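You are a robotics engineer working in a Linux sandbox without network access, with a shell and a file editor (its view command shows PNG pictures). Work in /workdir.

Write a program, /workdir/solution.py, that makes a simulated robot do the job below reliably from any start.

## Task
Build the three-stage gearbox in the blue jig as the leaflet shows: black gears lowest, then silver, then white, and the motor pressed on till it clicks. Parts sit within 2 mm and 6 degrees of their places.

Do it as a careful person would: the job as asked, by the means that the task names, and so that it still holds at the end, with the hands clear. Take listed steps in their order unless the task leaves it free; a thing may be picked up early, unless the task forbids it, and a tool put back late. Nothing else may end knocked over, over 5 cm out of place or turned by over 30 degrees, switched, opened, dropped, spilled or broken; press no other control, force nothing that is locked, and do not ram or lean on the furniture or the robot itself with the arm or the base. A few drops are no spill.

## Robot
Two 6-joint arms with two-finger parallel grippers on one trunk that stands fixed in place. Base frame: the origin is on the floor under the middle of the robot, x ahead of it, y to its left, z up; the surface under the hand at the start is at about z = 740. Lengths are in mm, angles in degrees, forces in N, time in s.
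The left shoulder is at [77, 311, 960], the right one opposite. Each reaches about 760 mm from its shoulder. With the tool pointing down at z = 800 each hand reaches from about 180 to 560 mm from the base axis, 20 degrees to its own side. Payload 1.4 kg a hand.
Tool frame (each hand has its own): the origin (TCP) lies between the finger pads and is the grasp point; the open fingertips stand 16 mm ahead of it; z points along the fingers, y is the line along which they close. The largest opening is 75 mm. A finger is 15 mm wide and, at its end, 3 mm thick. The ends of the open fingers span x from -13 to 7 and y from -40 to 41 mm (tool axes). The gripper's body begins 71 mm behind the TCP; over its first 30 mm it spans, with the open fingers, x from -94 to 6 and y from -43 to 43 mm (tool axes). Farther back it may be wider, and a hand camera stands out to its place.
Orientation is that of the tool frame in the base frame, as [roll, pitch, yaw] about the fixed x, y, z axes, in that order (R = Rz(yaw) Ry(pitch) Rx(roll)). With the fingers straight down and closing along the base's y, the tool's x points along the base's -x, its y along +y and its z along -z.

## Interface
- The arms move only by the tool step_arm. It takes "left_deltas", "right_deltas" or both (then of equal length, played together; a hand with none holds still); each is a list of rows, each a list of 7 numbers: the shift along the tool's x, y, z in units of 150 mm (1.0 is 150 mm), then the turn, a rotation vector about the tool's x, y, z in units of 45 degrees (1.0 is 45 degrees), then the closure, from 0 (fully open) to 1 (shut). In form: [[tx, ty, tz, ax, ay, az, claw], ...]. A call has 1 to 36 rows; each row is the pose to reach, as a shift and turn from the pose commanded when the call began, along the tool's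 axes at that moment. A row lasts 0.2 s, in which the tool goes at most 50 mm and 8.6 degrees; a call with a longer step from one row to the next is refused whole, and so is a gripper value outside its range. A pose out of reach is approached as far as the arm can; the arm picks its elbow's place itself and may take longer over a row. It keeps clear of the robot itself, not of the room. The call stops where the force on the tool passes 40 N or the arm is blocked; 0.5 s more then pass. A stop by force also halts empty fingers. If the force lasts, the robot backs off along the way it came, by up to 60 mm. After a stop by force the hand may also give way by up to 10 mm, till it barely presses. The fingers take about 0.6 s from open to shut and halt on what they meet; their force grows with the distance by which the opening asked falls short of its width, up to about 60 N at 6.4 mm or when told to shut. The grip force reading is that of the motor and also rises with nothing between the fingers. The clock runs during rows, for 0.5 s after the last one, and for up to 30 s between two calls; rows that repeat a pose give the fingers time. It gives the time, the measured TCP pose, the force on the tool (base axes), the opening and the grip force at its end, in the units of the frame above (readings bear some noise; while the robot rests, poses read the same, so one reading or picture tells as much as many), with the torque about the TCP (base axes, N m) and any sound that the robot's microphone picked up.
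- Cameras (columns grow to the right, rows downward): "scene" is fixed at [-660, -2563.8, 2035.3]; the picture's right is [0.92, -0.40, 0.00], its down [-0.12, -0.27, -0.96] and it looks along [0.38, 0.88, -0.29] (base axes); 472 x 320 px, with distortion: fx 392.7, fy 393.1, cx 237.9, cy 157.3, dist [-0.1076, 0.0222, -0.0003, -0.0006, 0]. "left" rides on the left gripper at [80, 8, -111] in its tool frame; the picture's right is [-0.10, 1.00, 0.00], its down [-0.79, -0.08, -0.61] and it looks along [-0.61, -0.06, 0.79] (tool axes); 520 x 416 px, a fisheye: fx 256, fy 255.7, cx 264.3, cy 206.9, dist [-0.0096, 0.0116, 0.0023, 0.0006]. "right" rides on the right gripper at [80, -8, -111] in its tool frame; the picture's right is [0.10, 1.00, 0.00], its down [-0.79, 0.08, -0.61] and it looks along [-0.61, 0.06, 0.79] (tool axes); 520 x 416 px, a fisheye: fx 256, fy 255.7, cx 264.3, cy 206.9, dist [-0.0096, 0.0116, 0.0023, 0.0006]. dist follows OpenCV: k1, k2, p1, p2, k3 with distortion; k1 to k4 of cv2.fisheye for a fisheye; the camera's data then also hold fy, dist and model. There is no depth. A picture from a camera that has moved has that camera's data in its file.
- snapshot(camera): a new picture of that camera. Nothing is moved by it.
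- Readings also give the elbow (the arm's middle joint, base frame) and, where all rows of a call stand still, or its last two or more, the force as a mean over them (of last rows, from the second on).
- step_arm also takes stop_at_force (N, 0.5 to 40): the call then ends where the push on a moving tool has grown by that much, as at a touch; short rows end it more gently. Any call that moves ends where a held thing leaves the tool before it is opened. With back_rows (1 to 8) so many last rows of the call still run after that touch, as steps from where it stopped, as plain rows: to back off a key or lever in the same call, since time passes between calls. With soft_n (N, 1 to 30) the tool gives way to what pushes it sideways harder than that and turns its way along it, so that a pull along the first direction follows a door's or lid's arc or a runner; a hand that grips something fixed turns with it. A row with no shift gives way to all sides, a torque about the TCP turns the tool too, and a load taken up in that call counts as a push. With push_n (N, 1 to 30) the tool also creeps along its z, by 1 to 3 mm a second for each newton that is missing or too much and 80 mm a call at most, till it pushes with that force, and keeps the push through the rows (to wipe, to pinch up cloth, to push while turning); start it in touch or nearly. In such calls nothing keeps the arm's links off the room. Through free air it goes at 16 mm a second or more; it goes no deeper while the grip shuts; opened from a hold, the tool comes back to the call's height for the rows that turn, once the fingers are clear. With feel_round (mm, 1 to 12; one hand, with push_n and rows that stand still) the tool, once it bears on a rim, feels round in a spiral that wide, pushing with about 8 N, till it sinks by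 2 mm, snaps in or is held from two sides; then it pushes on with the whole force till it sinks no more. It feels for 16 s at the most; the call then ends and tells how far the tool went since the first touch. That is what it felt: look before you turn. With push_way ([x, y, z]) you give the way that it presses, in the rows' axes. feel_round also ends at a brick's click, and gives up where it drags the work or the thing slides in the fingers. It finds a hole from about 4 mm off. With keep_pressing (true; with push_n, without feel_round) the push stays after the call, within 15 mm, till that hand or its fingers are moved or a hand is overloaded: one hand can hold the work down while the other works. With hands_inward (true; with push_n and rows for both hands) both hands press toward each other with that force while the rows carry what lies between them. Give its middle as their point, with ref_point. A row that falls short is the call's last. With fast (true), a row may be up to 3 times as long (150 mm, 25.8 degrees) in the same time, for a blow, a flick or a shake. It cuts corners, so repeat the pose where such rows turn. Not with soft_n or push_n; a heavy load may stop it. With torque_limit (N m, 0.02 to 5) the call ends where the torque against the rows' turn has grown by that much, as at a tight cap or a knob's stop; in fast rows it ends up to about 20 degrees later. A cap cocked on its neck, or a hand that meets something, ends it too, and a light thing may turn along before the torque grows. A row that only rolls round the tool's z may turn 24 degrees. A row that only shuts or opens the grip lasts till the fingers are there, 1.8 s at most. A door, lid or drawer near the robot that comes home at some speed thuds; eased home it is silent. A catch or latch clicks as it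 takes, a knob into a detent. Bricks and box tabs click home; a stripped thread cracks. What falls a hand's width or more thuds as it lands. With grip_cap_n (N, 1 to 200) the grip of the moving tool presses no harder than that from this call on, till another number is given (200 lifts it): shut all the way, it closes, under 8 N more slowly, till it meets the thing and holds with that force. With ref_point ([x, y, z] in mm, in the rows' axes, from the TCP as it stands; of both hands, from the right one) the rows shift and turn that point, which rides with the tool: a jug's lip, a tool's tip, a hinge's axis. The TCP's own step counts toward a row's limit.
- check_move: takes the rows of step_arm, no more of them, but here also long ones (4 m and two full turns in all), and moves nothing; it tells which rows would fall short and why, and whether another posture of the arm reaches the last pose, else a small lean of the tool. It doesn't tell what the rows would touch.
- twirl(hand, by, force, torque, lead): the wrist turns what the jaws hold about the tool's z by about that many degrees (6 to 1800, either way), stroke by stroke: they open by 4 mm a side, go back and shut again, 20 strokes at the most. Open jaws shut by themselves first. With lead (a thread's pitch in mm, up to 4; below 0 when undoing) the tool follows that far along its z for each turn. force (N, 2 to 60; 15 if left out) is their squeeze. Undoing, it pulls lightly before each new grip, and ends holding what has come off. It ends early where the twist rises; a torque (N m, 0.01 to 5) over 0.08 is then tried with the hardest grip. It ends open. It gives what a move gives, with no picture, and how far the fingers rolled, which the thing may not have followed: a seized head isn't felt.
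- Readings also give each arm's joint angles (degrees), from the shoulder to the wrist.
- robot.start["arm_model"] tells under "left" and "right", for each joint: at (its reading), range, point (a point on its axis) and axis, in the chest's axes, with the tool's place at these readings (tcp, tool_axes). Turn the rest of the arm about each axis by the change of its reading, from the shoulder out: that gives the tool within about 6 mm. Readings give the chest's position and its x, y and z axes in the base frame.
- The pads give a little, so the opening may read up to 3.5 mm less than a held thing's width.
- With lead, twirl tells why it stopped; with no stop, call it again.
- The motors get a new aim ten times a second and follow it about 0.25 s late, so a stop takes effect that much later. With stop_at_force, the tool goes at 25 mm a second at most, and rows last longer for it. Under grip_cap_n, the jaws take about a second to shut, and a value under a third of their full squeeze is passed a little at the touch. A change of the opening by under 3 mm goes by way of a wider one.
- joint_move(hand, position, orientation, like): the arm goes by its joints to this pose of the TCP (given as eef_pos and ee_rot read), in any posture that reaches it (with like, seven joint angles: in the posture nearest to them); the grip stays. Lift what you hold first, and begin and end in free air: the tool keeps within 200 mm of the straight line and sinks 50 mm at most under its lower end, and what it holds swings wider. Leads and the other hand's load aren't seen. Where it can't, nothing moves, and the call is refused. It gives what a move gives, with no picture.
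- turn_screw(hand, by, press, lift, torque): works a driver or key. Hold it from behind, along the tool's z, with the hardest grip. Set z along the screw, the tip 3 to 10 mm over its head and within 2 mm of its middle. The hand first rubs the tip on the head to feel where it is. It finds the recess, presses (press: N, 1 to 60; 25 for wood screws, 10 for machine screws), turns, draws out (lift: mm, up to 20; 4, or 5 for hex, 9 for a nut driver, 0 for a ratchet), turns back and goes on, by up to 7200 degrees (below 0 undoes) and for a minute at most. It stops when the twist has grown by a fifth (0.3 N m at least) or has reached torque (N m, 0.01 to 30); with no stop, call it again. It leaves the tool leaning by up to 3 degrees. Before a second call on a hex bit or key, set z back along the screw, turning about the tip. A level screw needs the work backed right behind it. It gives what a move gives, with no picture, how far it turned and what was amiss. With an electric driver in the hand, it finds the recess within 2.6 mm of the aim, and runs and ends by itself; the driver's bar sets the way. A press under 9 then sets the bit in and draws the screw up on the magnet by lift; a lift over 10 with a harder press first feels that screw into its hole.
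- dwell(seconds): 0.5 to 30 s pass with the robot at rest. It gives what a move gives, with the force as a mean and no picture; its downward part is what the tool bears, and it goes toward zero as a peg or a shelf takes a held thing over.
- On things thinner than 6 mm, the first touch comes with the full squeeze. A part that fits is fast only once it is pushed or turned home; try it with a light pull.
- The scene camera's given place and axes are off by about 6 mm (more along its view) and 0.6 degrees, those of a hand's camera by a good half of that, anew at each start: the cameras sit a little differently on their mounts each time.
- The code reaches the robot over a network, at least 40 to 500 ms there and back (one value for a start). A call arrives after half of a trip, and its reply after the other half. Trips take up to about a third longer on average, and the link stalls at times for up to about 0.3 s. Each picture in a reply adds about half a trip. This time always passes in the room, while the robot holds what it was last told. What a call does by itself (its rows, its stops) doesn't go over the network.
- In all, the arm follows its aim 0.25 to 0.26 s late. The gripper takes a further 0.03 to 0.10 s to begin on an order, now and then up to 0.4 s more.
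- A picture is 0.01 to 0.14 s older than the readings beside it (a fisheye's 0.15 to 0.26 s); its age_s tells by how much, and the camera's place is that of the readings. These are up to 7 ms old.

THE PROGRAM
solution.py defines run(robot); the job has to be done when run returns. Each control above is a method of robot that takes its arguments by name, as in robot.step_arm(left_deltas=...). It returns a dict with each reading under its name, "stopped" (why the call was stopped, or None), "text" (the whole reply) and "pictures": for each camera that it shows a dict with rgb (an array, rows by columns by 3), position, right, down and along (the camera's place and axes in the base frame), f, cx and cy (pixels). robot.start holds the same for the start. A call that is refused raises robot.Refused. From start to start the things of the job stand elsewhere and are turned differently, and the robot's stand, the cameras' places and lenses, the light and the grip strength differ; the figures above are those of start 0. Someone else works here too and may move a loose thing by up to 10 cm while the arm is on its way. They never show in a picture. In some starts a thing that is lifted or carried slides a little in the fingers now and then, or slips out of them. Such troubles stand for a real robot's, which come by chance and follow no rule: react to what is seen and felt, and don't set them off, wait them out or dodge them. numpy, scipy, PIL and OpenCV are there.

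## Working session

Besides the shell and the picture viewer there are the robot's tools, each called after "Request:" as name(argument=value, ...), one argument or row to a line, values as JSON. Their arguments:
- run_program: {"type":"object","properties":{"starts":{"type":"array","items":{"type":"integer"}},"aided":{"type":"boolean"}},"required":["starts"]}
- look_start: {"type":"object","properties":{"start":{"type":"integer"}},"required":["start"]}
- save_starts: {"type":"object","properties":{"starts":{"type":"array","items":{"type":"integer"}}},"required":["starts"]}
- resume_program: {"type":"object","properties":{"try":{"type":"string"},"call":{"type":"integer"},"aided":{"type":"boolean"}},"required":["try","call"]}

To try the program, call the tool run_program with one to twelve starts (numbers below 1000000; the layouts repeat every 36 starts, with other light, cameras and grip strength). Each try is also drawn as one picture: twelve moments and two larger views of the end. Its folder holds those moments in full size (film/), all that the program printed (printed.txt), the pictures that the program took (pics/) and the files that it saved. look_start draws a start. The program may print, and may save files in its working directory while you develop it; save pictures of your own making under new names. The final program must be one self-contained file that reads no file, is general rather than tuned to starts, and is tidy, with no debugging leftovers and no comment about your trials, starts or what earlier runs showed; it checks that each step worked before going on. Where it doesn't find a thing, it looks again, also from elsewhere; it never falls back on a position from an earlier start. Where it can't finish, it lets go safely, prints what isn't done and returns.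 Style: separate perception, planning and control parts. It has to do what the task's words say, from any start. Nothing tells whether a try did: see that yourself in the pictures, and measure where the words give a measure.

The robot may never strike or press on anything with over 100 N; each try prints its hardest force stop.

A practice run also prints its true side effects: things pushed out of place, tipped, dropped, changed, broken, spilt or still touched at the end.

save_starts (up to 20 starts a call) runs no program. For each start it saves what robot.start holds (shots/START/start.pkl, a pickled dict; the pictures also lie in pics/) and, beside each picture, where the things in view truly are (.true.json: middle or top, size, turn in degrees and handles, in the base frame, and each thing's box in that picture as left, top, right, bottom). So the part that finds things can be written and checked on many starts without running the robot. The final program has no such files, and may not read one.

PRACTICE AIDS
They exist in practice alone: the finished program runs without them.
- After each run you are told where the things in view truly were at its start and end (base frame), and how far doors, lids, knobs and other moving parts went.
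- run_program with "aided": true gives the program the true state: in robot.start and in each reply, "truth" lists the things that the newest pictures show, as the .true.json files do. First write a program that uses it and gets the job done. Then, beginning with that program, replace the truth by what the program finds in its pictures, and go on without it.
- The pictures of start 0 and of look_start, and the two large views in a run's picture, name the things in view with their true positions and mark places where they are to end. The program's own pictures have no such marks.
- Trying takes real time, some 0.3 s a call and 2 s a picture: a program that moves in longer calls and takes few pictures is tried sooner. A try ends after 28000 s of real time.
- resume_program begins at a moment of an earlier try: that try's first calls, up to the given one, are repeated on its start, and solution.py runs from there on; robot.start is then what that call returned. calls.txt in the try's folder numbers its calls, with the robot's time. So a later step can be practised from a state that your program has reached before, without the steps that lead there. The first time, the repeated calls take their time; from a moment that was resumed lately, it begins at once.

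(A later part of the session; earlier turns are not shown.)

```bash
cd /workdir; ls; wc -l src/*.py
```

```text
dev
pics
runs
shots
solution.py
src
start0
view
   100 src/00_head.py
   140 src/10_solids.py
   149 src/11_things.py
    73 src/12_chain.py
    62 src/20_picture.py
   135 src/21_belief.py
   123 src/22_edges.py
   138 src/23_colours.py
   152 src/24_bench.py
   204 src/25_search.py
    62 src/30_space.py
   210 src/31_planner.py
   246 src/40_arm.py
   503 src/50_job.py
  2297 total
```

```bash
cd /workdir; cat src/50_job.py
```

```text
# ================================================================ the job

@dataclass(eq=False)
class Seat:
    """Where a part belongs: at its home in the jig's frame, resting on the part in another seat.

    Coming down, the part meets a pin, a bore or a dowel at each of the entry heights. It is let
    go at the release height, and may then lie beside its home by the play, a twist.
    """
    name: str
    kind: Kind
    base: 'Seat'
    home: np.ndarray
    entries: tuple = ()
    release: float = 1.0
    play: tuple = (.3, .3, .3, .3, .3, .5)
    colour: str = None
    part: Thing = None

    @property
    def offset(self):
        return inverse(self.base.home) @ self.home

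    @property
    def pose(self):
        return self.base.part.pose @ self.offset

    def suits(self, part):
        """Whether a part may be one for this seat. A gear's colour is sure only from close by."""
        darkest, lightest = PLANET_SHADES.get(self.colour, (-np.inf, np.inf))
        doubt = 0 if part.inspected else 0.3
        return part.kind is self.kind and darkest - doubt <= part.shade <= lightest + doubt


def leaflet():
    """The jig and then the seats, in the order of the leaflet's steps. One pin of each disc points away from the robot."""
    pins = turn('z', -90)
    jig = Seat('jig', JIG, None, np.eye(4))
    housing = Seat('cover', COVER, jig, shift(z=22), (14, DOWEL_LENGTH))
    disc = Seat('spindle', SPINDLE, housing, pins @ shift(z=13), (46,), 3, (.3, .3, .3, .3, .3, 3))
    seats = [jig, housing, Seat('bearing', BEARING, housing, shift(z=51), (5,), 2), disc]
    for colour, ring, planet_height, ring_height in zip(PLANET_SHADES, RINGS, (64, 79, 94), (56, 74, 89)):
        if colour != 'black':
            disc = Seat(f'carrier for the {colour} stage', CARRIER, jig, pins @ shift(z=planet_height - 14.5), (9,), 4, (1, 1, .3, .3, .3, 3))
            seats.append(disc)
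        for number, angle in enumerate(PIN_ANGLES, 1):
            home = pins @ turn('z', angle) @ shift(PIN_CIRCLE, 0, planet_height)
            seats.append(Seat(f'{colour} planet {number}', PLANET, disc, home, (PIN_LENGTH,), 2, (.4, .4, .3, .3, .3, 1), colour))
        housing = Seat(ring.name, ring, housing, shift(z=ring_height), (planet_height + 9.5 - ring_height, DOWEL_LENGTH))
        seats.append(housing)
    return seats + [Seat('motor', MOTOR, housing, shift(z=95), (7,), 0)]


class Scout:
    """Takes the arms' cameras round the bench."""
    SURVEY = [(0, 310, 0), (-36, 330, 0), (-38, 500, 15), (-10, 500, 15), (20, 500, 15), (36, 310, 0)]
    JIG_VIEWS = [(240, 0, 10, 10), (220, 55, 15, 15), (200, 30, 30, 20), (220, -30, 30, 10), (230, -55, 10, 25), (250, 0, 0, 35)]

    def __init__(self, bench, arms, planner):
        self.bench, self.arms, self.planner = bench, arms, planner
        self.rounds = 0

    def park(self, arm):
        goal = arm.chain.solve(hand_pose(arm.chain, 65 * arm.side, 330, 980, 0))
        if abs(arm.q - goal).max() > 5:
            arm.move(*self.planner.route(arm, goal))

    def go(self, arm, q):
        """Takes an arm to a posture, with the other arm out of the way."""
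        self.park(self.arms[arm is self.arms[0]])
        arm.move(*self.planner.route(arm, q), rest=2)

    def pictures(self, arm, postures):
        """A picture from each of the postures that the arm can get to."""
        for q in postures:
            if q is None:
                continue
            try:
                self.go(arm, q)
            except Setback as setback:
                print(f'A view is left out: {setback}.')
            else:
                yield arm.picture()

    def survey(self):
        """Pictures of the whole bench, each time from other places."""
        swing, roll = wrap(12 * self.rounds, 36), 25 * (self.rounds % 2)
        self.rounds += 1
        return [picture for arm in self.arms for picture in self.pictures(arm, [
            arm.chain.solve(hand_pose(arm.chain, (azimuth + swing) * arm.side, radius, TABLE + 190, pitch, roll))
            for azimuth, radius, pitch in self.SURVEY])]

    def calibrate(self, arm, jig, earlier):
        """Learns an arm's errors, and the jig's place, from views of the jig all round."""
        pictures, seen = [picture for picture in earlier if picture.sensor is arm.sensor], 0
        for picture in self.pictures(arm, (self.planner.view(arm, jig.middle() + (0, 0, 10), *view) for view in self.JIG_VIEWS)):
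            seen += self.bench.observe(picture, jig)
            pictures.append(picture)
        if seen >= 3:
            self.bench.see_fingers(pictures)
        return seen >= 3

    def find_jig(self, pictures):
        """Picks the jig from the pictures one by one, as the cameras do not agree yet."""
        options = []
        for picture in pictures:
            for guess in Finder(self.bench, [picture]).find([JIG]):
                options.append((guess.density * guess.gain, guess.thing.pose))
                self.bench.forget(guess.thing)
        if not options:
            return None
        pose = max(options, key=lambda option: option[0])[1]
        yaw = 90 + wrap(heading(pose[:3, 0]) - 90, 180)
        return self.bench.add(Thing(JIG, shift(*pose[:2, 3], TABLE) @ turn('z', yaw)), [15, 15, .1, .03, .03, 7])

    def explore(self):
        """Finds the jig, calibrates both arms on it, and finds everything else."""
        for _ in range(3):
            pictures = self.survey()
            jig = self.find_jig(pictures)
            if jig and all(self.calibrate(arm, jig, pictures) for arm in self.arms[::-1]):
                self.bench.table = Table()
                finder = Finder(self.bench, pictures)
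                finder.find_fixtures(jig)
                finder.find_parts()
                return jig
            if jig:
                self.bench.forget(jig)
        raise Setback('the jig is not to be found')

    def look_round(self, point, kind):
        """Looks round a point from up to three sides, till no part of a kind is lacking."""
        arm = min(self.arms, key=lambda arm: length(point - arm.chain.base) - 60 * (length(point - arm.tool()[:3, 3]) < 200))
        point = np.r_[point[:2], TABLE]
        for picture in self.pictures(arm, (self.planner.view(arm, point, 290, roll, 5, 5) for roll in (0, 60, -60))):
            Finder(self.bench, [picture]).find_parts()
            if not self.bench.lacks(kind):
                return

    def look_everywhere(self, kind):
        """Finds all loose parts anew. If one of a kind is still lacking, mirages get another chance."""
        pictures = self.survey()
        for part in self.bench.loose_parts():
            self.bench.forget(part)
        finder = Finder(self.bench, pictures)
        finder.find_parts()
        if self.bench.lacks(kind):
            self.bench.mirages.clear()
            finder.find_parts()


class Fitter:
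    """Takes parts from the bench and fits them, one at a time."""
    TRIES, HOVER, SINK = 10, 4.0, 5.0
    PROBES = [(0, 0), (0, 0), (-1.6, 0), (1.6, 0), (0, 1.6), (0, -1.6)]
    HAND_WEIGHTS = (1, 1, .1, .25, .25, .15)

    def __init__(self, bench, planner, scout, seats):
        self.bench, self.planner, self.scout, self.seats = bench, planner, scout, seats
        self.arm, self.part = scout.arms[0], None

    @property
    def holding(self):
        return bool(self.part and self.part.holder)

    @property
    def stack(self):
        return [seat.part for seat in self.seats if seat.part]

    def on_stack(self, part):
        return length((part.middle() - self.stack[0].middle())[:2]) < 32

    def fit(self, seat):
        """Fits a part to its seat, trying again after each setback."""
        setbacks = 0
        for _ in range(self.TRIES):
            try:
                if setbacks:
                    self.recover(regrip=setbacks > 1)
                if not self.holding and not (self.part and self.part.fitted):
                    setbacks = 0
                    self.fetch(seat)
                if self.holding:
                    self.insert(seat)
                self.check_seat(seat)
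            except Setback as setback:
                print(f'The {seat.name} is tried again: {setback}.')
                setbacks += 1
            else:
                seat.part, self.part = self.part, None
                return
        raise Setback(f'the {seat.name} could not be fitted')

    def recover(self, regrip):
        """Backs the working hand off. A part that it does not hold is looked for anew."""
        arm, part = self.arm, self.part
        if not part:
            return
        arm.grip(arm.asked_opening)
        if self.holding and arm.opening < part.kind.width - 4:
            self.let_go(0)
            self.bench.forget(part)
        elif not self.holding and not self.on_stack(part):
            self.bench.forget(part)
        if part not in self.bench.things:
            self.part = None
        if arm.tool()[2, 3] < TABLE + 190:
            arm.rise(35)
        if not self.part:
            self.scout.look_round(part.middle(), part.kind)
        elif self.holding and regrip:
            self.set_down(self.planner.spare_pose(arm, part))

    # ------------------------------------------------------------ fetching a part

    def choose(self, seat):
        """The loose part for a seat; if none is known, it is looked for. The darkest gears go first."""
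        if not any(map(seat.suits, self.bench.loose_parts())):
            self.part = None
            self.scout.look_everywhere(seat.kind)
        parts = list(filter(seat.suits, self.bench.loose_parts()))
        if not parts:
            raise Setback('it is not to be found')
        return min(parts, key=lambda part: part.shade * bool(seat.colour) - 0.25 * (part is self.part) - 9 * self.on_stack(part))

    def fetch(self, seat):
        """Ends with the part for a seat in a hand, gripped in a way that suits the seat."""
        relays, seen = 0, None
        for _ in range(14):
            part = self.part = self.choose(seat)
            plan = self.planner.plan(part, shift(z=seat.release) @ seat.pose, relays)
            arm = self.arm = plan.arm
            above = shift(z=max(42, part.kind.shape.height - part.kind.grip_height + 22)) @ part.pose @ plan.grasp
            way = difference(above, arm.tool())
            arm.asked_opening = min(part.kind.width + Planner.PICK_GAP, Gripper.WIDEST)
            if part is not seen or length(way[:3]) > 12 or length(way[3:]) > 12:
                self.scout.go(arm, arm.aim(above))
            if part is not seen or length(way[:3]) > 60:
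                seen = self.inspect()
            elif plan.stroke is not None:
                self.rake(plan)
            else:
                self.pick(plan.grasp)
                if plan.relay is None:
                    return
                self.set_down(plan.relay)
                relays, seen = relays + 1, None
        raise Setback('it could not be taken')

    def inspect(self):
        """Finds the part anew from close by, and returns it. If it has gone, it is looked for nearby."""
        part, picture = self.part, self.arm.picture()
        if self.on_stack(part):
            self.bench.loosen(part, Bench.LOOSE)
            if self.bench.observe(picture, part):
                return part
        self.bench.forget(part)
        self.part = Finder(self.bench, [picture]).find_near(part.kind, part.middle())
        if self.part:
            self.part.inspected = True
        else:
            self.bench.mirages.append(part)
            self.scout.look_round(part.middle(), part.kind)
        return self.part

    def rake(self, plan):
        """Draws the part along with shut fingers, and looks where it has got to."""
        arm, part = self.arm, self.part
        start = part.pose @ plan.grasp
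        arm.grip(0)
        arm.poise(start, arm.fingertips(), 10, self.HAND_WEIGHTS, 1.5, 4)
        arm.dip(arm.fingertips(), (arm.tool() - start)[2, 3] + 8)
        arm.glide(shift(*plan.stroke - (0, 0, 8)) @ start, 0.1, free=False)
        arm.rise(50)
        arm.grip(Gripper.WIDEST)
        self.part = None
        self.bench.forget(part)
        self.scout.look_round(part.middle() + plan.stroke, part.kind)

    def pick(self, grasp):
        """Grips the part and lifts it. Flat parts leave little room, so the floor is felt for first."""
        arm, part, kind = self.arm, self.part, self.part.kind
        arm.poise(part.pose @ grasp, arm.fingertips(), 10, self.HAND_WEIGHTS, 2.5, 1)
        if not self.bench.observe(arm.picture(), part):
            raise Setback('it is not under the hand')
        if kind in SMALL_PARTS and not self.on_stack(part):
            self.feel_floor(grasp)
        for tries in itertools.count():
            error = arm.error(part.pose @ grasp, arm.fingertips())
            if abs(error[2]) < kind.grip_slack and length(error[:2]) < 3.5:
                break
            if tries > 6:
                raise Setback('the fingers do not get down beside it')
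            arm.poise(part.pose @ grasp, arm.fingertips(), 8, self.HAND_WEIGHTS, 0.9, 4)
            arm.dip(arm.fingertips(), -arm.error(part.pose @ grasp, arm.fingertips())[2], free=True)
        arm.grip(kind.width - 6.5)
        if not -3.5 < arm.opening - kind.width < 2:
            arm.grip(kind.width + Planner.PICK_GAP)
            raise Setback('the fingers did not close on it')
        self.bench.take(part, arm.sensor)
        arm.drive.load(kind.mass)
        arm.rise(55 if kind is SPINDLE else 30)

    def feel_floor(self, grasp):
        """Lowers the open fingers beside the part till they rest on the floor."""
        arm, part = self.arm, self.part
        arm.poise(shift(z=-part.kind.grip_height) @ part.pose @ grasp, arm.fingertips(), 11, self.HAND_WEIGHTS, 0.9, 4)
        arm.dip(arm.fingertips(), arm.fingertips()[2] - part.pose[2, 3] + 3)
        for _ in range(3):
            before = arm.fingertips()[2]
            arm.dip(arm.fingertips(), 7)
            if before - arm.fingertips()[2] < 1.5:
                break
        if arm.fingertips()[2] > part.pose[2, 3] + 5:
            raise Setback('the fingers have met something')
        self.bench.touch_floor(part, arm.sensor)

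    def check_grip(self, picture):
        """Finds the held part in a picture; it may have slid in the fingers, or out of them."""
        if self.arm.opening < self.part.kind.width - 4:
            raise Setback('it has slipped out of the fingers')
        for distance in (0.4, 3):
            self.bench.allow_slide(self.part, distance)
            if self.bench.observe(picture, self.part):
                return
        raise Setback('it is not seen in the hand')

    def let_go(self, gap):
        part = self.part
        part.place, part.holder = part.pose, None
        self.arm.drive.load(0)
        self.arm.grip(part.kind.width + gap)

    def set_down(self, pose):
        """Lays the held part on the mat."""
        arm, part = self.arm, self.part
        self.scout.go(arm, arm.aim(shift(z=25) @ pose @ inverse(part.place)))
        self.bench.allow_slide(part, 2)
        self.bench.observe(arm.picture(), part)
        arm.poise(pose @ inverse(part.place), part.pose[:3, 3], self.HOVER + 1, (.2, .2, .15, .8, .8, .1), 0.9, 4)
        arm.dip(part.pose[:3, 3], (part.pose - pose)[2, 3] + self.SINK)
        self.let_go(Planner.PICK_GAP)
        part.place = shift(*(part.pose - pose)[:2, 3]) @ pose
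        self.bench.belief.reset(part, np.diag(Bench.UPRIGHT ** 2))
        arm.rise(part.kind.shape.height - part.kind.grip_height + 20)

    # ------------------------------------------------------------ fitting it

    def look_at_stack(self):
        """Takes a picture and learns from the jig, the top housing part and the top disc in it."""
        picture, stack = self.arm.picture(), self.stack
        housing = [thing for thing in stack[1:] if thing.kind.period == 180]
        discs = [thing for thing in stack if thing.kind.period == 120]
        for thing in stack[:1] + housing[-1:] + discs[-1:]:
            self.bench.observe(picture, thing)
        return picture

    def insert(self, seat):
        """Takes the held part to its seat and lets it go there. A motor that has clicked on stays on."""
        arm, part = self.arm, self.part
        alike = turn('z', np.arange(0, 360, part.kind.period or 10))
        raised = shift(z=seat.release + 3) @ seat.pose
        part.place = part.place @ inverse(self.planner.best_pose(arm, part, raised @ alike, True)) @ raised
        top = max(apply(thing.pose, thing.kind.shape.rims)[:, 2].max() for thing in self.stack)
        self.scout.go(arm, arm.aim(self.tool_over(seat, top - seat.pose[2, 3] + 12)))
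        self.check_grip(self.look_at_stack())
        arm.clicked = False
        try:
            for entry in seat.entries:
                self.enter(seat, entry)
            if part.kind is MOTOR:
                self.click_on()
            else:
                self.lower(seat)
        except Setback:
            if not arm.clicked:
                raise
        self.let_go(Planner.RELEASE_GAP)
        self.unsettle(seat.base)
        self.bench.put(part, seat.base.part, seat.offset, seat.play)
        arm.rise(part.kind.shape.height - part.kind.grip_height + 22)

    def unsettle(self, seat):
        """Allows for a fitted part's having been pushed about within its play."""
        if seat.kind.period == 120:
            self.bench.loosen(seat.part, np.multiply(seat.play, (.7, .7, 0, 0, 0, .7)))

    def tool_over(self, seat, height, aside=(0, 0)):
        """The tool's pose that holds the part at a height over its seat."""
        return shift(*aside, height) @ seat.pose @ inverse(self.part.place)

    def height(self, seat):
        return self.part.pose[2, 3] - seat.pose[2, 3]

    def tip(self):
        """The middle of the held part's face that meets the stack."""
        return apply(self.part.pose, (0, 0, {COVER: 25, MOTOR: 5}.get(self.part.kind, 0)))

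    def weights(self):
        """How much each of the six errors of the held part's pose matters."""
        tilt = 0.15 + self.part.kind.shape.radius / 150
        return 1, 1, .15, tilt, tilt, {0: .02, 120: .3, 180: .6}[self.part.kind.period]

    def hover(self, seat, entry, aside):
        """Brings the held part onto the shoulder's arc through an entry."""
        if entry == seat.entries[0]:
            self.arm.poise(self.tool_over(seat, entry, aside), self.tip(), self.HOVER, self.weights(), 0.8, 3)
            self.check_grip(self.look_at_stack())
        self.arm.poise(self.tool_over(seat, entry, aside), self.tip(), self.HOVER, self.weights(), 0.45, 6)

    def enter(self, seat, entry):
        """Lowers the held part past an entry. If it stays on top, it is tried a little aside.
        A part that only binds on the dowels drops home when it is let go."""
        arm, dowels = self.arm, entry == DOWEL_LENGTH
        outward = turn('z', heading(self.tip() - arm.chain.base))[:2, :2]
        inside = entry - min(2.5, entry / 3)
        for tries, probe in enumerate(self.PROBES[:2] if dowels else self.PROBES):
            if tries:
                self.unsettle(seat.base)
                arm.rise(7, 0.1)
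            self.hover(seat, entry, outward @ probe)
            arm.dip(self.tip(), self.height(seat) - entry + self.SINK)
            if self.height(seat) > inside:
                arm.press(self.tip(), 5)
            if self.height(seat) < inside or arm.clicked:
                return
            self.bench.touch(self.part, seat.base.part, seat.pose[2, 3] + entry - 0.4)
        if not dowels:
            raise Setback('it does not go in')

    def lower(self, seat):
        """Takes the part on down to its release height. What has play is drawn to the middle of it."""
        if self.height(seat) > seat.release + 10:
            self.arm.glide(self.tool_over(seat, seat.release), 0.06, free=False)
        self.sink(seat)
        if seat.kind in (SPINDLE, CARRIER, PLANET):
            goal = shift(z=seat.release + 1) @ self.stack[0].pose @ seat.home @ inverse(self.part.place)
            self.arm.settle(goal, self.tip(), np.diag(self.weights()), 0.8, 3)
            self.sink(seat)

    def sink(self, seat):
        for _ in range(2):
            if self.height(seat) > seat.release + 2.5:
                self.arm.dip(self.tip(), self.height(seat) - seat.release + 1)

    def click_on(self):
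        """Presses the motor on, harder each time, till it has clicked."""
        for force in (6, 12, 20):
            self.arm.press(self.tip(), force)
            if self.arm.clicked:
                return
        raise Setback('it does not click')

    def check_seat(self, seat):
        """Looks whether the part has gone home; in doubt, from other sides too."""
        arm, part = self.arm, self.part
        looks = [self.bench.misplacement(self.look_at_stack(), part)]
        if looks[0][1] < 12 or arm.clicked:
            return
        views = (self.planner.view(arm, part.middle(), 190, roll, 5, 20) for roll in (50, -50))
        for picture in self.scout.pictures(arm, views):
            self.bench.observe(picture, self.stack[0])
            looks.append(self.bench.misplacement(picture, part))
            if np.median([surprise for _, surprise in looks]) < 20:
                return
        part.place, part.fitted = max((fit for fit, _ in looks), key=lambda fit: fit.support).pose, False
        self.bench.belief.reset(part, np.diag(Bench.LOOSE ** 2))
        raise Setback('it has not gone home')

    def build(self):
        """Fills the seats that are still empty, in their order."""
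        if not self.stack:
            self.seats[0].part = self.scout.explore()
        for seat in self.seats:
            if not seat.part:
                self.fit(seat)

    def withdraw(self):
        """Sets down what a hand may still hold, and takes both hands clear."""
        for _ in range(3):
            try:
                if self.holding:
                    self.recover(regrip=True)
                for arm in self.scout.arms:
                    self.scout.park(arm)
                return
            except Setback as setback:
                print(f'The hands are not clear yet: {setback}.')


def run(robot):
    bench, seats = Bench(), leaflet()
    arms = [Arm(robot, name, bench.belief) for name in ('right', 'left')]
    planner = Planner(bench, arms)
    fitter = Fitter(bench, planner, Scout(bench, arms, planner), seats)
    try:
        fitter.build()
        print('The gearbox is built.')
    except Setback as setback:
        print(f'Not finished: {setback}. Still to fit:', ', '.join(seat.name for seat in seats[1:] if not seat.part))
    fitter.withdraw()
```

```bash
cd /workdir; cat src/00_head.py src/10_solids.py src/11_things.py src/12_chain.py
```

```text
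"""Builds the three-stage planetary gearbox in its jig.

The file has five parts:
  models      the shapes of the things and the kinematics of the arms,
  perception  finds things in the hand cameras' pictures and calibrates the arms on them,
  planning    chooses grasps, views and paths that are in reach and clear of everything,
  control     drives the soft arms against their joint friction,
  the job     takes the leaflet's steps in turn and checks each one.

Lengths are in mm and angles in degrees. A pose is a 4x4 matrix; a twist is a shift and a
rotation vector, six numbers. Joint angles are those of class Chain.
"""
import copy
import functools
import itertools
from dataclasses import dataclass, replace

import cv2
import numpy as np

TABLE = 740.0
RAD = np.pi / 180


class Setback(Exception):
    """A step did not go as planned and has to be tried again."""


def shift(x=0.0, y=0.0, z=0.0):
    """Pose(s) that only translate."""
    offset = np.stack(np.broadcast_arrays(x, y, z), -1)
    pose = np.zeros(offset.shape[:-1] + (4, 4)) + np.eye(4)
    pose[..., :3, 3] = offset
    return pose


def turn(axis, degrees):
    """Pose(s) that only rotate, about 'x', 'y' or 'z'."""
    angle = np.asarray(degrees, float) * RAD
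    i, j = {'x': (1, 2), 'y': (2, 0), 'z': (0, 1)}[axis]
    pose = np.zeros(angle.shape + (4, 4)) + np.eye(4)
    pose[..., i, i] = pose[..., j, j] = np.cos(angle)
    pose[..., j, i] = np.sin(angle)
    pose[..., i, j] = -np.sin(angle)
    return pose


def inverse(pose):
    return np.linalg.inv(pose)


def apply(pose, points):
    """Points moved by a pose."""
    return np.asarray(points, float) @ pose[:3, :3].T + pose[:3, 3]


def nudged(pose, twist):
    """The pose shifted by a twist and turned by it about its own origin."""
    out = pose.copy()
    out[:3, :3] = cv2.Rodrigues(np.asarray(twist[3:], float) * RAD)[0] @ pose[:3, :3]
    out[:3, 3] += twist[:3]
    return out


def difference(pose, origin):
    """The twist that nudges origin into pose."""
    rotation = pose[:3, :3] @ origin[:3, :3].T
    skew = (rotation - rotation.T)[[2, 0, 1], [1, 2, 0]] / 2
    cosine = (np.trace(rotation) - 1) / 2
    vector = skew if cosine > 0.9999 else cv2.Rodrigues(rotation)[0].ravel()
    return np.r_[pose[:3, 3] - origin[:3, 3], vector / RAD]


def carried(lever):
    """The matrix that restates a twist about a point that lies at lever from its origin."""
    matrix = np.eye(6)
    matrix[:3, 3:] = np.cross(np.eye(3), lever).T * RAD
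    return matrix


def turned(pose):
    """The matrix that restates a twist given in a pose's axes in the axes around it."""
    return np.kron(np.eye(2), pose[:3, :3])


def wrap(degrees, period=360.0):
    return (degrees + period / 2) % period - period / 2


def length(vectors):
    return np.sqrt(np.einsum('...i,...i', vectors, vectors))


def heading(vector):
    return np.arctan2(vector[..., 1], vector[..., 0]) / RAD


def tilt_of(pose):
    """How far the z axis leans from the vertical."""
    return np.arccos(np.clip(pose[..., 2, 2], -1, 1)) / RAD


# ================================================================ models

def clip_rays(planes, eye, rays):
    """Where rays from the eye enter and leave the convex body normal . point <= offset."""
    along = planes[:, :3] @ rays.T
    along[abs(along) < 1e-9] = 1e-9
    at = (planes[:, 3] - planes[:, :3] @ eye)[:, None] / along
    return np.where(along < 0, at, 0).max(0), np.where(along > 0, at, np.inf).min(0)


def box_planes(low, high):
    return np.c_[np.vstack([-np.eye(3), np.eye(3)]), np.r_[-np.asarray(low), high]]


@dataclass
class Tube:
    """An upright hollow cylinder. Its faint edges, named as in outline(), are not looked for."""
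    material: str
    inner: float
    outer: float
    bottom: float
    top: float
    x: float = 0.0
    y: float = 0.0
    faint: tuple = ()

    def cast(self, eye, rays, shrink=0.0):
        """How far along each ray it is met; infinite for a miss."""
        origin = eye[:2] - (self.x, self.y)
        a, b = rays[:, 0] ** 2 + rays[:, 1] ** 2 + 1e-12, rays[:, :2] @ origin

        def crossings(radius):
            root = np.sqrt(np.maximum(b * b - a * (origin @ origin - radius ** 2), 0))
            return (-b - root) / a, (-b + root) / a

        rise = np.where(abs(rays[:, 2]) < 1e-9, 1e-9, rays[:, 2])
        low, high = (self.bottom + shrink - eye[2]) / rise, (self.top - shrink - eye[2]) / rise
        enter, leave = crossings(self.outer - shrink)
        enter = np.maximum(np.maximum(enter, np.minimum(low, high)), 0)
        leave = np.minimum(leave, np.maximum(low, high))
        if self.inner:
            first, last = crossings(self.inner + shrink)
            enter = np.where((enter > first) & (enter < last), last, enter)
        return np.where(enter < leave, enter, np.inf)

    def distance(self, points):
        radius = np.hypot(points[..., 0] - self.x, points[..., 1] - self.y)
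        side = np.maximum(radius - self.outer, self.inner - radius if self.inner else -np.inf)
        end = np.maximum(points[..., 2] - self.top, self.bottom - points[..., 2])
        return np.hypot(np.maximum(side, 0), np.maximum(end, 0)) + np.minimum(np.maximum(side, end), 0)

    def rims(self):
        """Points round both of its ends."""
        circle = turn('z', np.linspace(0, 360, 4 + int(self.outer), endpoint=False))[:, :3, 0] * self.outer
        return np.vstack([circle + (self.x, self.y, z) for z in (self.bottom, self.top)])

    def outline(self, eye, step):
        """Points on the rims and flanks, their tangents, and the points moved off the end faces."""
        for name, radius, z, beyond in (('top', self.outer, self.top, .3), ('foot', self.outer, self.bottom, -.3),
                                        ('mouth', self.inner, self.top, .3), ('floor', self.inner, self.bottom, -.3)):
            if radius and name not in self.faint:
                angle = np.linspace(0, 2 * np.pi, max(8, int(2 * np.pi * radius / step)), endpoint=False)
                c, s = np.cos(angle), np.sin(angle)
                points = np.c_[self.x + radius * c, self.y + radius * s, np.full(len(c), z)]
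                yield points, np.c_[-s, c, 0 * c], points + (0, 0, -beyond)
        away = np.hypot(eye[0] - self.x, eye[1] - self.y)
        z = np.arange(self.bottom + step / 2, self.top - step / 4, step)
        if away > self.outer and 'flank' not in self.faint:
            for side in (-1, 1):
                angle = np.arctan2(eye[1] - self.y, eye[0] - self.x) + side * np.arccos(self.outer / away)
                points = np.c_[0 * z + self.x + self.outer * np.cos(angle), 0 * z + self.y + self.outer * np.sin(angle), z]
                yield points, np.c_[0 * z, 0 * z, 0 * z + 1], points


@dataclass
class Box:
    """An upright block, with the methods of Tube."""
    material: str
    half_x: float
    half_y: float
    bottom: float
    top: float
    x: float = 0.0
    y: float = 0.0
    faint: tuple = ()

    def corners(self):
        return (np.array([self.x - self.half_x, self.y - self.half_y, self.bottom]),
                np.array([self.x + self.half_x, self.y + self.half_y, self.top]))

    def cast(self, eye, rays, shrink=0.0):
        low, high = self.corners()
        enter, leave = clip_rays(box_planes(low + shrink, high - shrink), eye, rays)
        return np.where(enter < leave, enter, np.inf)

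    def distance(self, points):
        low, high = self.corners()
        out = np.maximum(low - points, points - high)
        return length(np.maximum(out, 0)) + np.minimum(out.max(-1), 0)

    def rims(self):
        low, high = self.corners()
        return np.array(list(itertools.product(*np.linspace(low[:2], high[:2], 5).T, (self.bottom, self.top))))

    def outline(self, eye, step):
        low, high = self.corners()
        for name, z, beyond in (('top', self.top, .3), ('foot', self.bottom, -.3)):
            for axis, side in itertools.product((0, 1), (low, high)):
                if name not in self.faint:
                    along = np.arange(low[axis] + 4, high[axis] - 4, 1.5 * step)
                    points = np.tile([*side[:2], z], (len(along), 1))
                    points[:, axis] = along
                    yield points, np.tile(np.eye(3)[axis], (len(along), 1)), points + (0, 0, -beyond)


class Solid:
    """A rigid shape made of tubes and boxes, standing on z = 0."""

    def __init__(self, *pieces):
        self.pieces = pieces
        self.rims = np.vstack([p.rims() for p in pieces])
        self.height, self.radius = self.rims[:, 2].max(), length(self.rims[:, :2]).max()
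        self.middle = np.array([0, 0, self.height / 2])
        self.extent = np.hypot(self.radius, self.height / 2)

    def cast(self, eye, rays, shrink=0.0):
        """How far along each ray the shape is met, and on which piece."""
        hits = np.array([p.cast(eye, rays, shrink) for p in self.pieces])
        return hits.min(0), hits.argmin(0)

    def distance(self, points):
        return np.min([p.distance(points) for p in self.pieces], 0)

    def outline(self, eye, step):
        """Points and tangents of the edges that are seen from the eye."""
        points, tangents, probes = map(np.vstack, zip(*(e for p in self.pieces for e in p.outline(eye, step))))
        seen = (self.distance(probes) > -0.1) & (self.cast(eye, points - eye, 0.12)[0] > 1)
        return points[seen], tangents[seen]


EAR, PIN_CIRCLE, PIN_LENGTH, DOWEL_LENGTH = 34.0, 16.0, 9.5, 5.5
PIN_ANGLES = (0.0, 120.0, 240.0)
ALL_FAINT = ('top', 'foot', 'mouth', 'floor', 'flank')


def ears(material, bottom, top, dowel='steel', faint=()):
    """The two ears of a housing part, along x, with their dowels."""
    pieces = [Tube(material, 0, 6.1, bottom, top, x, faint=faint) for x in (-EAR, EAR)]
    return pieces + [Tube(dowel, 0, 2, top, top + DOWEL_LENGTH, x, faint=ALL_FAINT) for x in (-EAR, EAR) if dowel]


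def pinned_disc(top):
    """The disc of the spindle or a carrier, with its three pins."""
    pins = [Tube('steel', 0, 1.8, top, top + PIN_LENGTH - 1, *turn('z', a)[:2, 0] * PIN_CIRCLE, faint=('foot',))
            for a in PIN_ANGLES]
    return [Tube('steel', 0, 21.4, top - 4.5, top, faint=('foot', 'flank')), *pins]


@dataclass(eq=False)
class Kind:
    """A sort of thing.

    Its shape repeats every period degrees about its axis (0: it is round). It is gripped where
    it is width wide, with the fingertips down to grip_height, give or take grip_slack. Besides
    upright, it can rest at the given tilts.
    """
    name: str
    shape: Solid
    period: float
    count: int = 1
    width: float = 0.0
    grip_height: float = 0.0
    grip_slack: float = 0.0
    mass: float = 0.0
    tilts: tuple = ()

    def yaws(self, step):
        return np.arange(0, self.period or 1, step)


def ring(colour, inner, outer, height, dowel, mass):
    shape = Solid(Tube(colour, inner, outer, 0, height), *ears(colour, 0, height, dowel))
    return Kind(f'{colour} ring', shape, 180, 1, 58, 4.5, 3, mass)


JIG = Kind('jig', Solid(Tube('blue', 21.25, 28.7, 8.1, 46.7, faint=('floor',)), *ears('blue', 8.1, 46.7),
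                        Box('grey', 62.3, 48.5, 0, 8.1, faint=('foot',))), 180)
KIT_PLATE = Kind('kit plate', Solid(
    Box('cream', 137.5, 101.2, 0, 6, faint=('foot',)),
    Tube('white', 5.4, 11, 6, 35.6, -87, 48.6, ('foot', 'floor', 'flank')),
    Tube('white', 8.9, 17.3, 6, 14, 61, -50.8, ('foot', 'floor', 'flank')),
    Tube('white', 16, 20, 6, 11, -61, -51.5, ALL_FAINT),
    *[Tube('white', 8, 12, 6, 9, x, 48, ALL_FAINT) for x in (0, 87)],
    *[Tube('steel', 0, 5, 6, 7.5, x, y, ALL_FAINT) for x in (-131.5, 131.5) for y in (-95.3, 95.3)]), 360)
TRAY = Kind('tray', Solid(Box('blue', 100, 80, 0, 4, faint=ALL_FAINT),
                          *[Box('blue', 1.5, 80, 4, 12, x, 0, ('foot',)) for x in (-98.5, 98.5)],
                          *[Box('blue', 100, 1.5, 4, 12, 0, y, ('foot',)) for y in (-78.5, 78.5)]), 180)
LEAFLET = Kind('leaflet', Solid(*[Box('paper', 96 - 9 * k, 212, 0, 34 * k + 34, 9 * k, 0, ALL_FAINT) for k in range(8)]), 360)

STAND = Kind('robot stand', Solid(Box('dark', 168, 450, 0, 862)), 360)

COVER = Kind('cover', Solid(Tube('silver', 13, 28.8, 25.5, 33.5, faint=('foot', 'floor', 'flank')),
                            Tube('silver', 13, 18, 16, 25.5, faint=ALL_FAINT),
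                            Tube('silver', 6, 14.8, 0, 25.5, faint=('top', 'mouth', 'floor')),
                            *ears('silver', 25.5, 33.5, faint=('foot', 'flank'))), 180, 1, 58, 26, 2.2, 0.08, (15, 62))
BEARING = Kind('bearing', Solid(Tube('silver', 10.15, 12.6, 7.2, 8, faint=('foot', 'mouth', 'floor', 'flank')),
                                Tube('red', 6.9, 10.15, 7.2, 8, faint=('foot', 'floor', 'flank')),
                                Tube('silver', 4.95, 6.9, 7.2, 8, faint=('top', 'foot', 'floor', 'flank')),
                                Tube('mirror', 4.95, 12.6, 0, 7.2, faint=ALL_FAINT)), 0, 1, 26, 3.6, 1.2, 0.02)
SPINDLE = Kind('spindle', Solid(*pinned_disc(50.5), Tube('mirror', 0, 4.9, 0, 46, faint=('top', 'foot'))),
               120, 1, 43, 41, 2.3, 0.09, (70,))
CARRIER = Kind('carrier', Solid(*pinned_disc(14.2), Tube('mirror', 0, 7.8, 0, 9.7, faint=ALL_FAINT)),
               120, 2, 43, 6.3, 1.7, 0.075, (31,))
MOTOR = Kind('motor', Solid(Tube('dark', 0, 28.9, 10, 15, faint=('foot', 'flank')),
                            Tube('olive', 0, 18.4, 15, 53, faint=('top', 'foot')),
                            Tube('steel', 0, 18.2, 53, 63, faint=('top', 'foot')),
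                            Tube('dark', 0, 18.2, 63, 72.6, faint=('foot',)),
                            Tube('steel', 0, 6, 72.6, 75.7, faint=('foot', 'flank')),
                            Tube('mirror', 0, 7.8, 0, 10, faint=ALL_FAINT),
                            *ears('dark', 10, 15, None, ('foot', 'flank'))), 180, 1, 38, 28, 4, 0.23, (25, 100))
PLANET = Kind('planet', Solid(Tube('gear', 2.5, 8.4, 0, 9.4, faint=('floor',))), 0, 9, 15, 1.5, 2.5, 0.01)
RINGS = [ring('black', 23.1, 28.7, 17.3, 'steel', 0.14), ring('silver', 23.35, 29, 14.8, 'steel', 0.12),
         ring('white', 23.25, 28.9, 15.3, 'white', 0.02)]
LARGE_PARTS, SMALL_PARTS = [COVER, SPINDLE, CARRIER, MOTOR, *RINGS], [BEARING, PLANET]
PARTS = LARGE_PARTS + SMALL_PARTS


@dataclass(eq=False)
class Thing:
    """Something on the bench or in a hand. Its place is in the base frame, or in the tool
    frame of the arm whose Sensor is its holder. Its shade is its log brightness."""
    kind: Kind
    place: np.ndarray
    holder: object = None
    shade: float = 0.0
    inspected: bool = False
    fitted: bool = False

    @property
    def pose(self):
        return self.holder.present_tool() @ self.place if self.holder else self.place

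    def middle(self):
        return apply(self.pose, self.kind.shape.middle)

    def correct(self, twist):
        self.place = nudged(self.place, twist)

    def terms(self, point):
        """Its twist about a point with the errors that the Belief holds, as (member, Jacobian) pairs."""
        own, holder = carried(point - self.pose[:3, 3]), self.holder
        if not holder:
            return [(self, own)]
        return [(self, own @ turned(holder.present_tool())), (holder, holder.tool_jacobian(holder.q, holder.play, point))]


class Gripper:
    """The shape of a hand in its tool frame."""
    TIP, WIDEST = 16.0, 75.0
    CORNER = np.array([5.5, 0, TIP])

    @classmethod
    def lowest(cls, tool):
        """The lowest point between the fingertips."""
        return min(apply(tool, [cls.CORNER, (-2.5, 0, cls.TIP)]), key=lambda point: point[2])

    @classmethod
    def hides(cls, eye, rays, opening, margin=1.5):
        """How far along each ray from the hand's own camera the hand is met; infinite for a miss."""
        bodies = [box_planes((-97, -85, -200), (7, 85, -68))]
        for side in (-1, 1):
            bodies.append(np.array([[1, 0, 0, 7], [0, 0, 1, cls.TIP], [-.64, 0, .77, 14.2], [0, 0, -1, 70],
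                                    [0, -side, 0, -opening / 2], [0, .93 * side, .37, .93 * (opening / 2 + 2) + 5.9]]))
        hits = [clip_rays(planes + (0, 0, 0, margin), eye, rays) for planes in bodies]
        return np.min([np.where(enter < leave, enter, np.inf) for enter, leave in hits], 0)


class Fingertips:
    """The outline of the ends of the wide open fingers, as their own camera sees them."""
    radius, middle = Gripper.WIDEST / 2, Gripper.CORNER

    def outline(self, eye, step):
        lines = [((0, 3.3, -2), (0, .18, -1), 11), ((-11, 0, -.8), (-.36, 0, -.4), 11), ((0, 1, 0), (0, .2, 0), 6)]
        points = np.vstack([np.add(start, np.outer(np.arange(count), way)) for start, way, count in lines])
        points += Gripper.CORNER + (0, self.radius, 0)
        tangents = np.vstack([np.tile(way, (count, 1)) for _, way, count in lines])
        return np.vstack([points, points * (1, -1, 1)]), np.vstack([tangents, tangents * (1, -1, 1)])


class Chain:
    """One arm's kinematics, from the robot's own description of it.

    The six angles are the swing, the upper arm's lean from the vertical, the bend of the elbow,
    the wrist's pitch and yaw, and the tool's roll; they mean the same for both arms.
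    """
    JOINTS = [0, 1, 3, 4, 5, 6]
    AXES = 'zyyyxz'

    def __init__(self, model, chest):
        points = np.array(model['point'])[self.JOINTS] + chest
        axes = np.array(model['axis'])[self.JOINTS]
        tool = shift(*(model['tcp'] + chest))
        tool[:3, :3] = np.array(model['tool_axes']).T
        wrist = points[5] + tool[:3, 2] * ((points[4] - points[5]) @ tool[:3, 2])
        self.base = np.r_[points[0, :2], points[1, 2]]
        self.shoulder = length(points[1] - self.base)
        self.upper, self.fore = length(points[2:4] - points[1:3])
        self.link = length(np.cross(wrist - points[3], axes[3]))
        self.offset = tool[:3, :3].T @ (tool[:3, 3] - wrist)
        self.links = [shift(*self.base), shift(x=self.shoulder), shift(z=self.upper),
                      shift(z=self.fore), shift(z=self.link), np.eye(4)]
        angles = self.solve(tool)
        self.sign = np.sign((self.axes(angles)[0] * axes).sum(1))
        self.zero = np.array(model['at'])[self.JOINTS] - self.sign * angles
        ends = self.sign * (np.array(model['range'])[self.JOINTS].T - self.zero)
        self.low, self.high = ends.min(0), ends.max(0)

    def angles(self, reading):
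        return self.sign * (np.array(reading)[self.JOINTS] - self.zero)

    def frames(self, q):
        """The poses of the six links and of the tool, for one or many sets of angles."""
        out = [np.eye(4)]
        for j, (link, axis) in enumerate(zip(self.links, self.AXES)):
            out.append(out[-1] @ link @ turn(axis, np.asarray(q)[..., j]))
        return out[1:] + [out[-1] @ shift(*self.offset)]

    def tool(self, q):
        return self.frames(q)[-1]

    def axes(self, q):
        """The direction of each joint's axis, and a point on it."""
        frames = self.frames(q)[:6]
        return (np.array([f[:3, 'xyz'.index(a)] for f, a in zip(frames, self.AXES)]),
                np.array([f[:3, 3] for f in frames]))

    def jacobian(self, q, point):
        """The twist about a point for one degree of each joint."""
        axes, origins = self.axes(q)
        return np.vstack([np.cross(axes, point - origins).T * RAD, axes.T])

    def solve(self, tool):
        """The angles for tool pose(s), elbow up. Out of reach the elbow's bend is negative."""
        wrist = tool[..., :3, 3] - tool[..., :3, :3] @ self.offset - self.base
        swing = heading(wrist)
        local = turn('z', -swing)[..., :3, :3] @ tool[..., :3, :3]
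        pitch = np.arctan2(local[..., 0, 2], local[..., 2, 2]) % (2 * np.pi)
        out = length(wrist[..., :2]) - self.shoulder - self.link * np.sin(pitch)
        up = wrist[..., 2] - self.link * np.cos(pitch)
        cosine = (out ** 2 + up ** 2 - self.upper ** 2 - self.fore ** 2) / (2 * self.upper * self.fore)
        bend = np.arccos(np.clip(cosine, -1, 1))
        lean = np.arctan2(out, up) - np.arctan2(self.fore * np.sin(bend), self.upper + self.fore * np.cos(bend))
        yaw = -np.arcsin(np.clip(local[..., 1, 2], -1, 1))
        roll = np.arctan2(local[..., 1, 0], local[..., 1, 1])
        bend_or_lack = bend - np.sqrt(2 * np.maximum(cosine - 1, 0))
        return np.stack([swing * RAD, lean, bend_or_lack, pitch - lean - bend, yaw, roll], -1) / RAD

    def margin(self, q):
        """How far the angles are from the nearest limit, a straight elbow counted as one."""
        return np.minimum(np.minimum(q - self.low, self.high - q).min(-1), q[..., 2] - 4)
```

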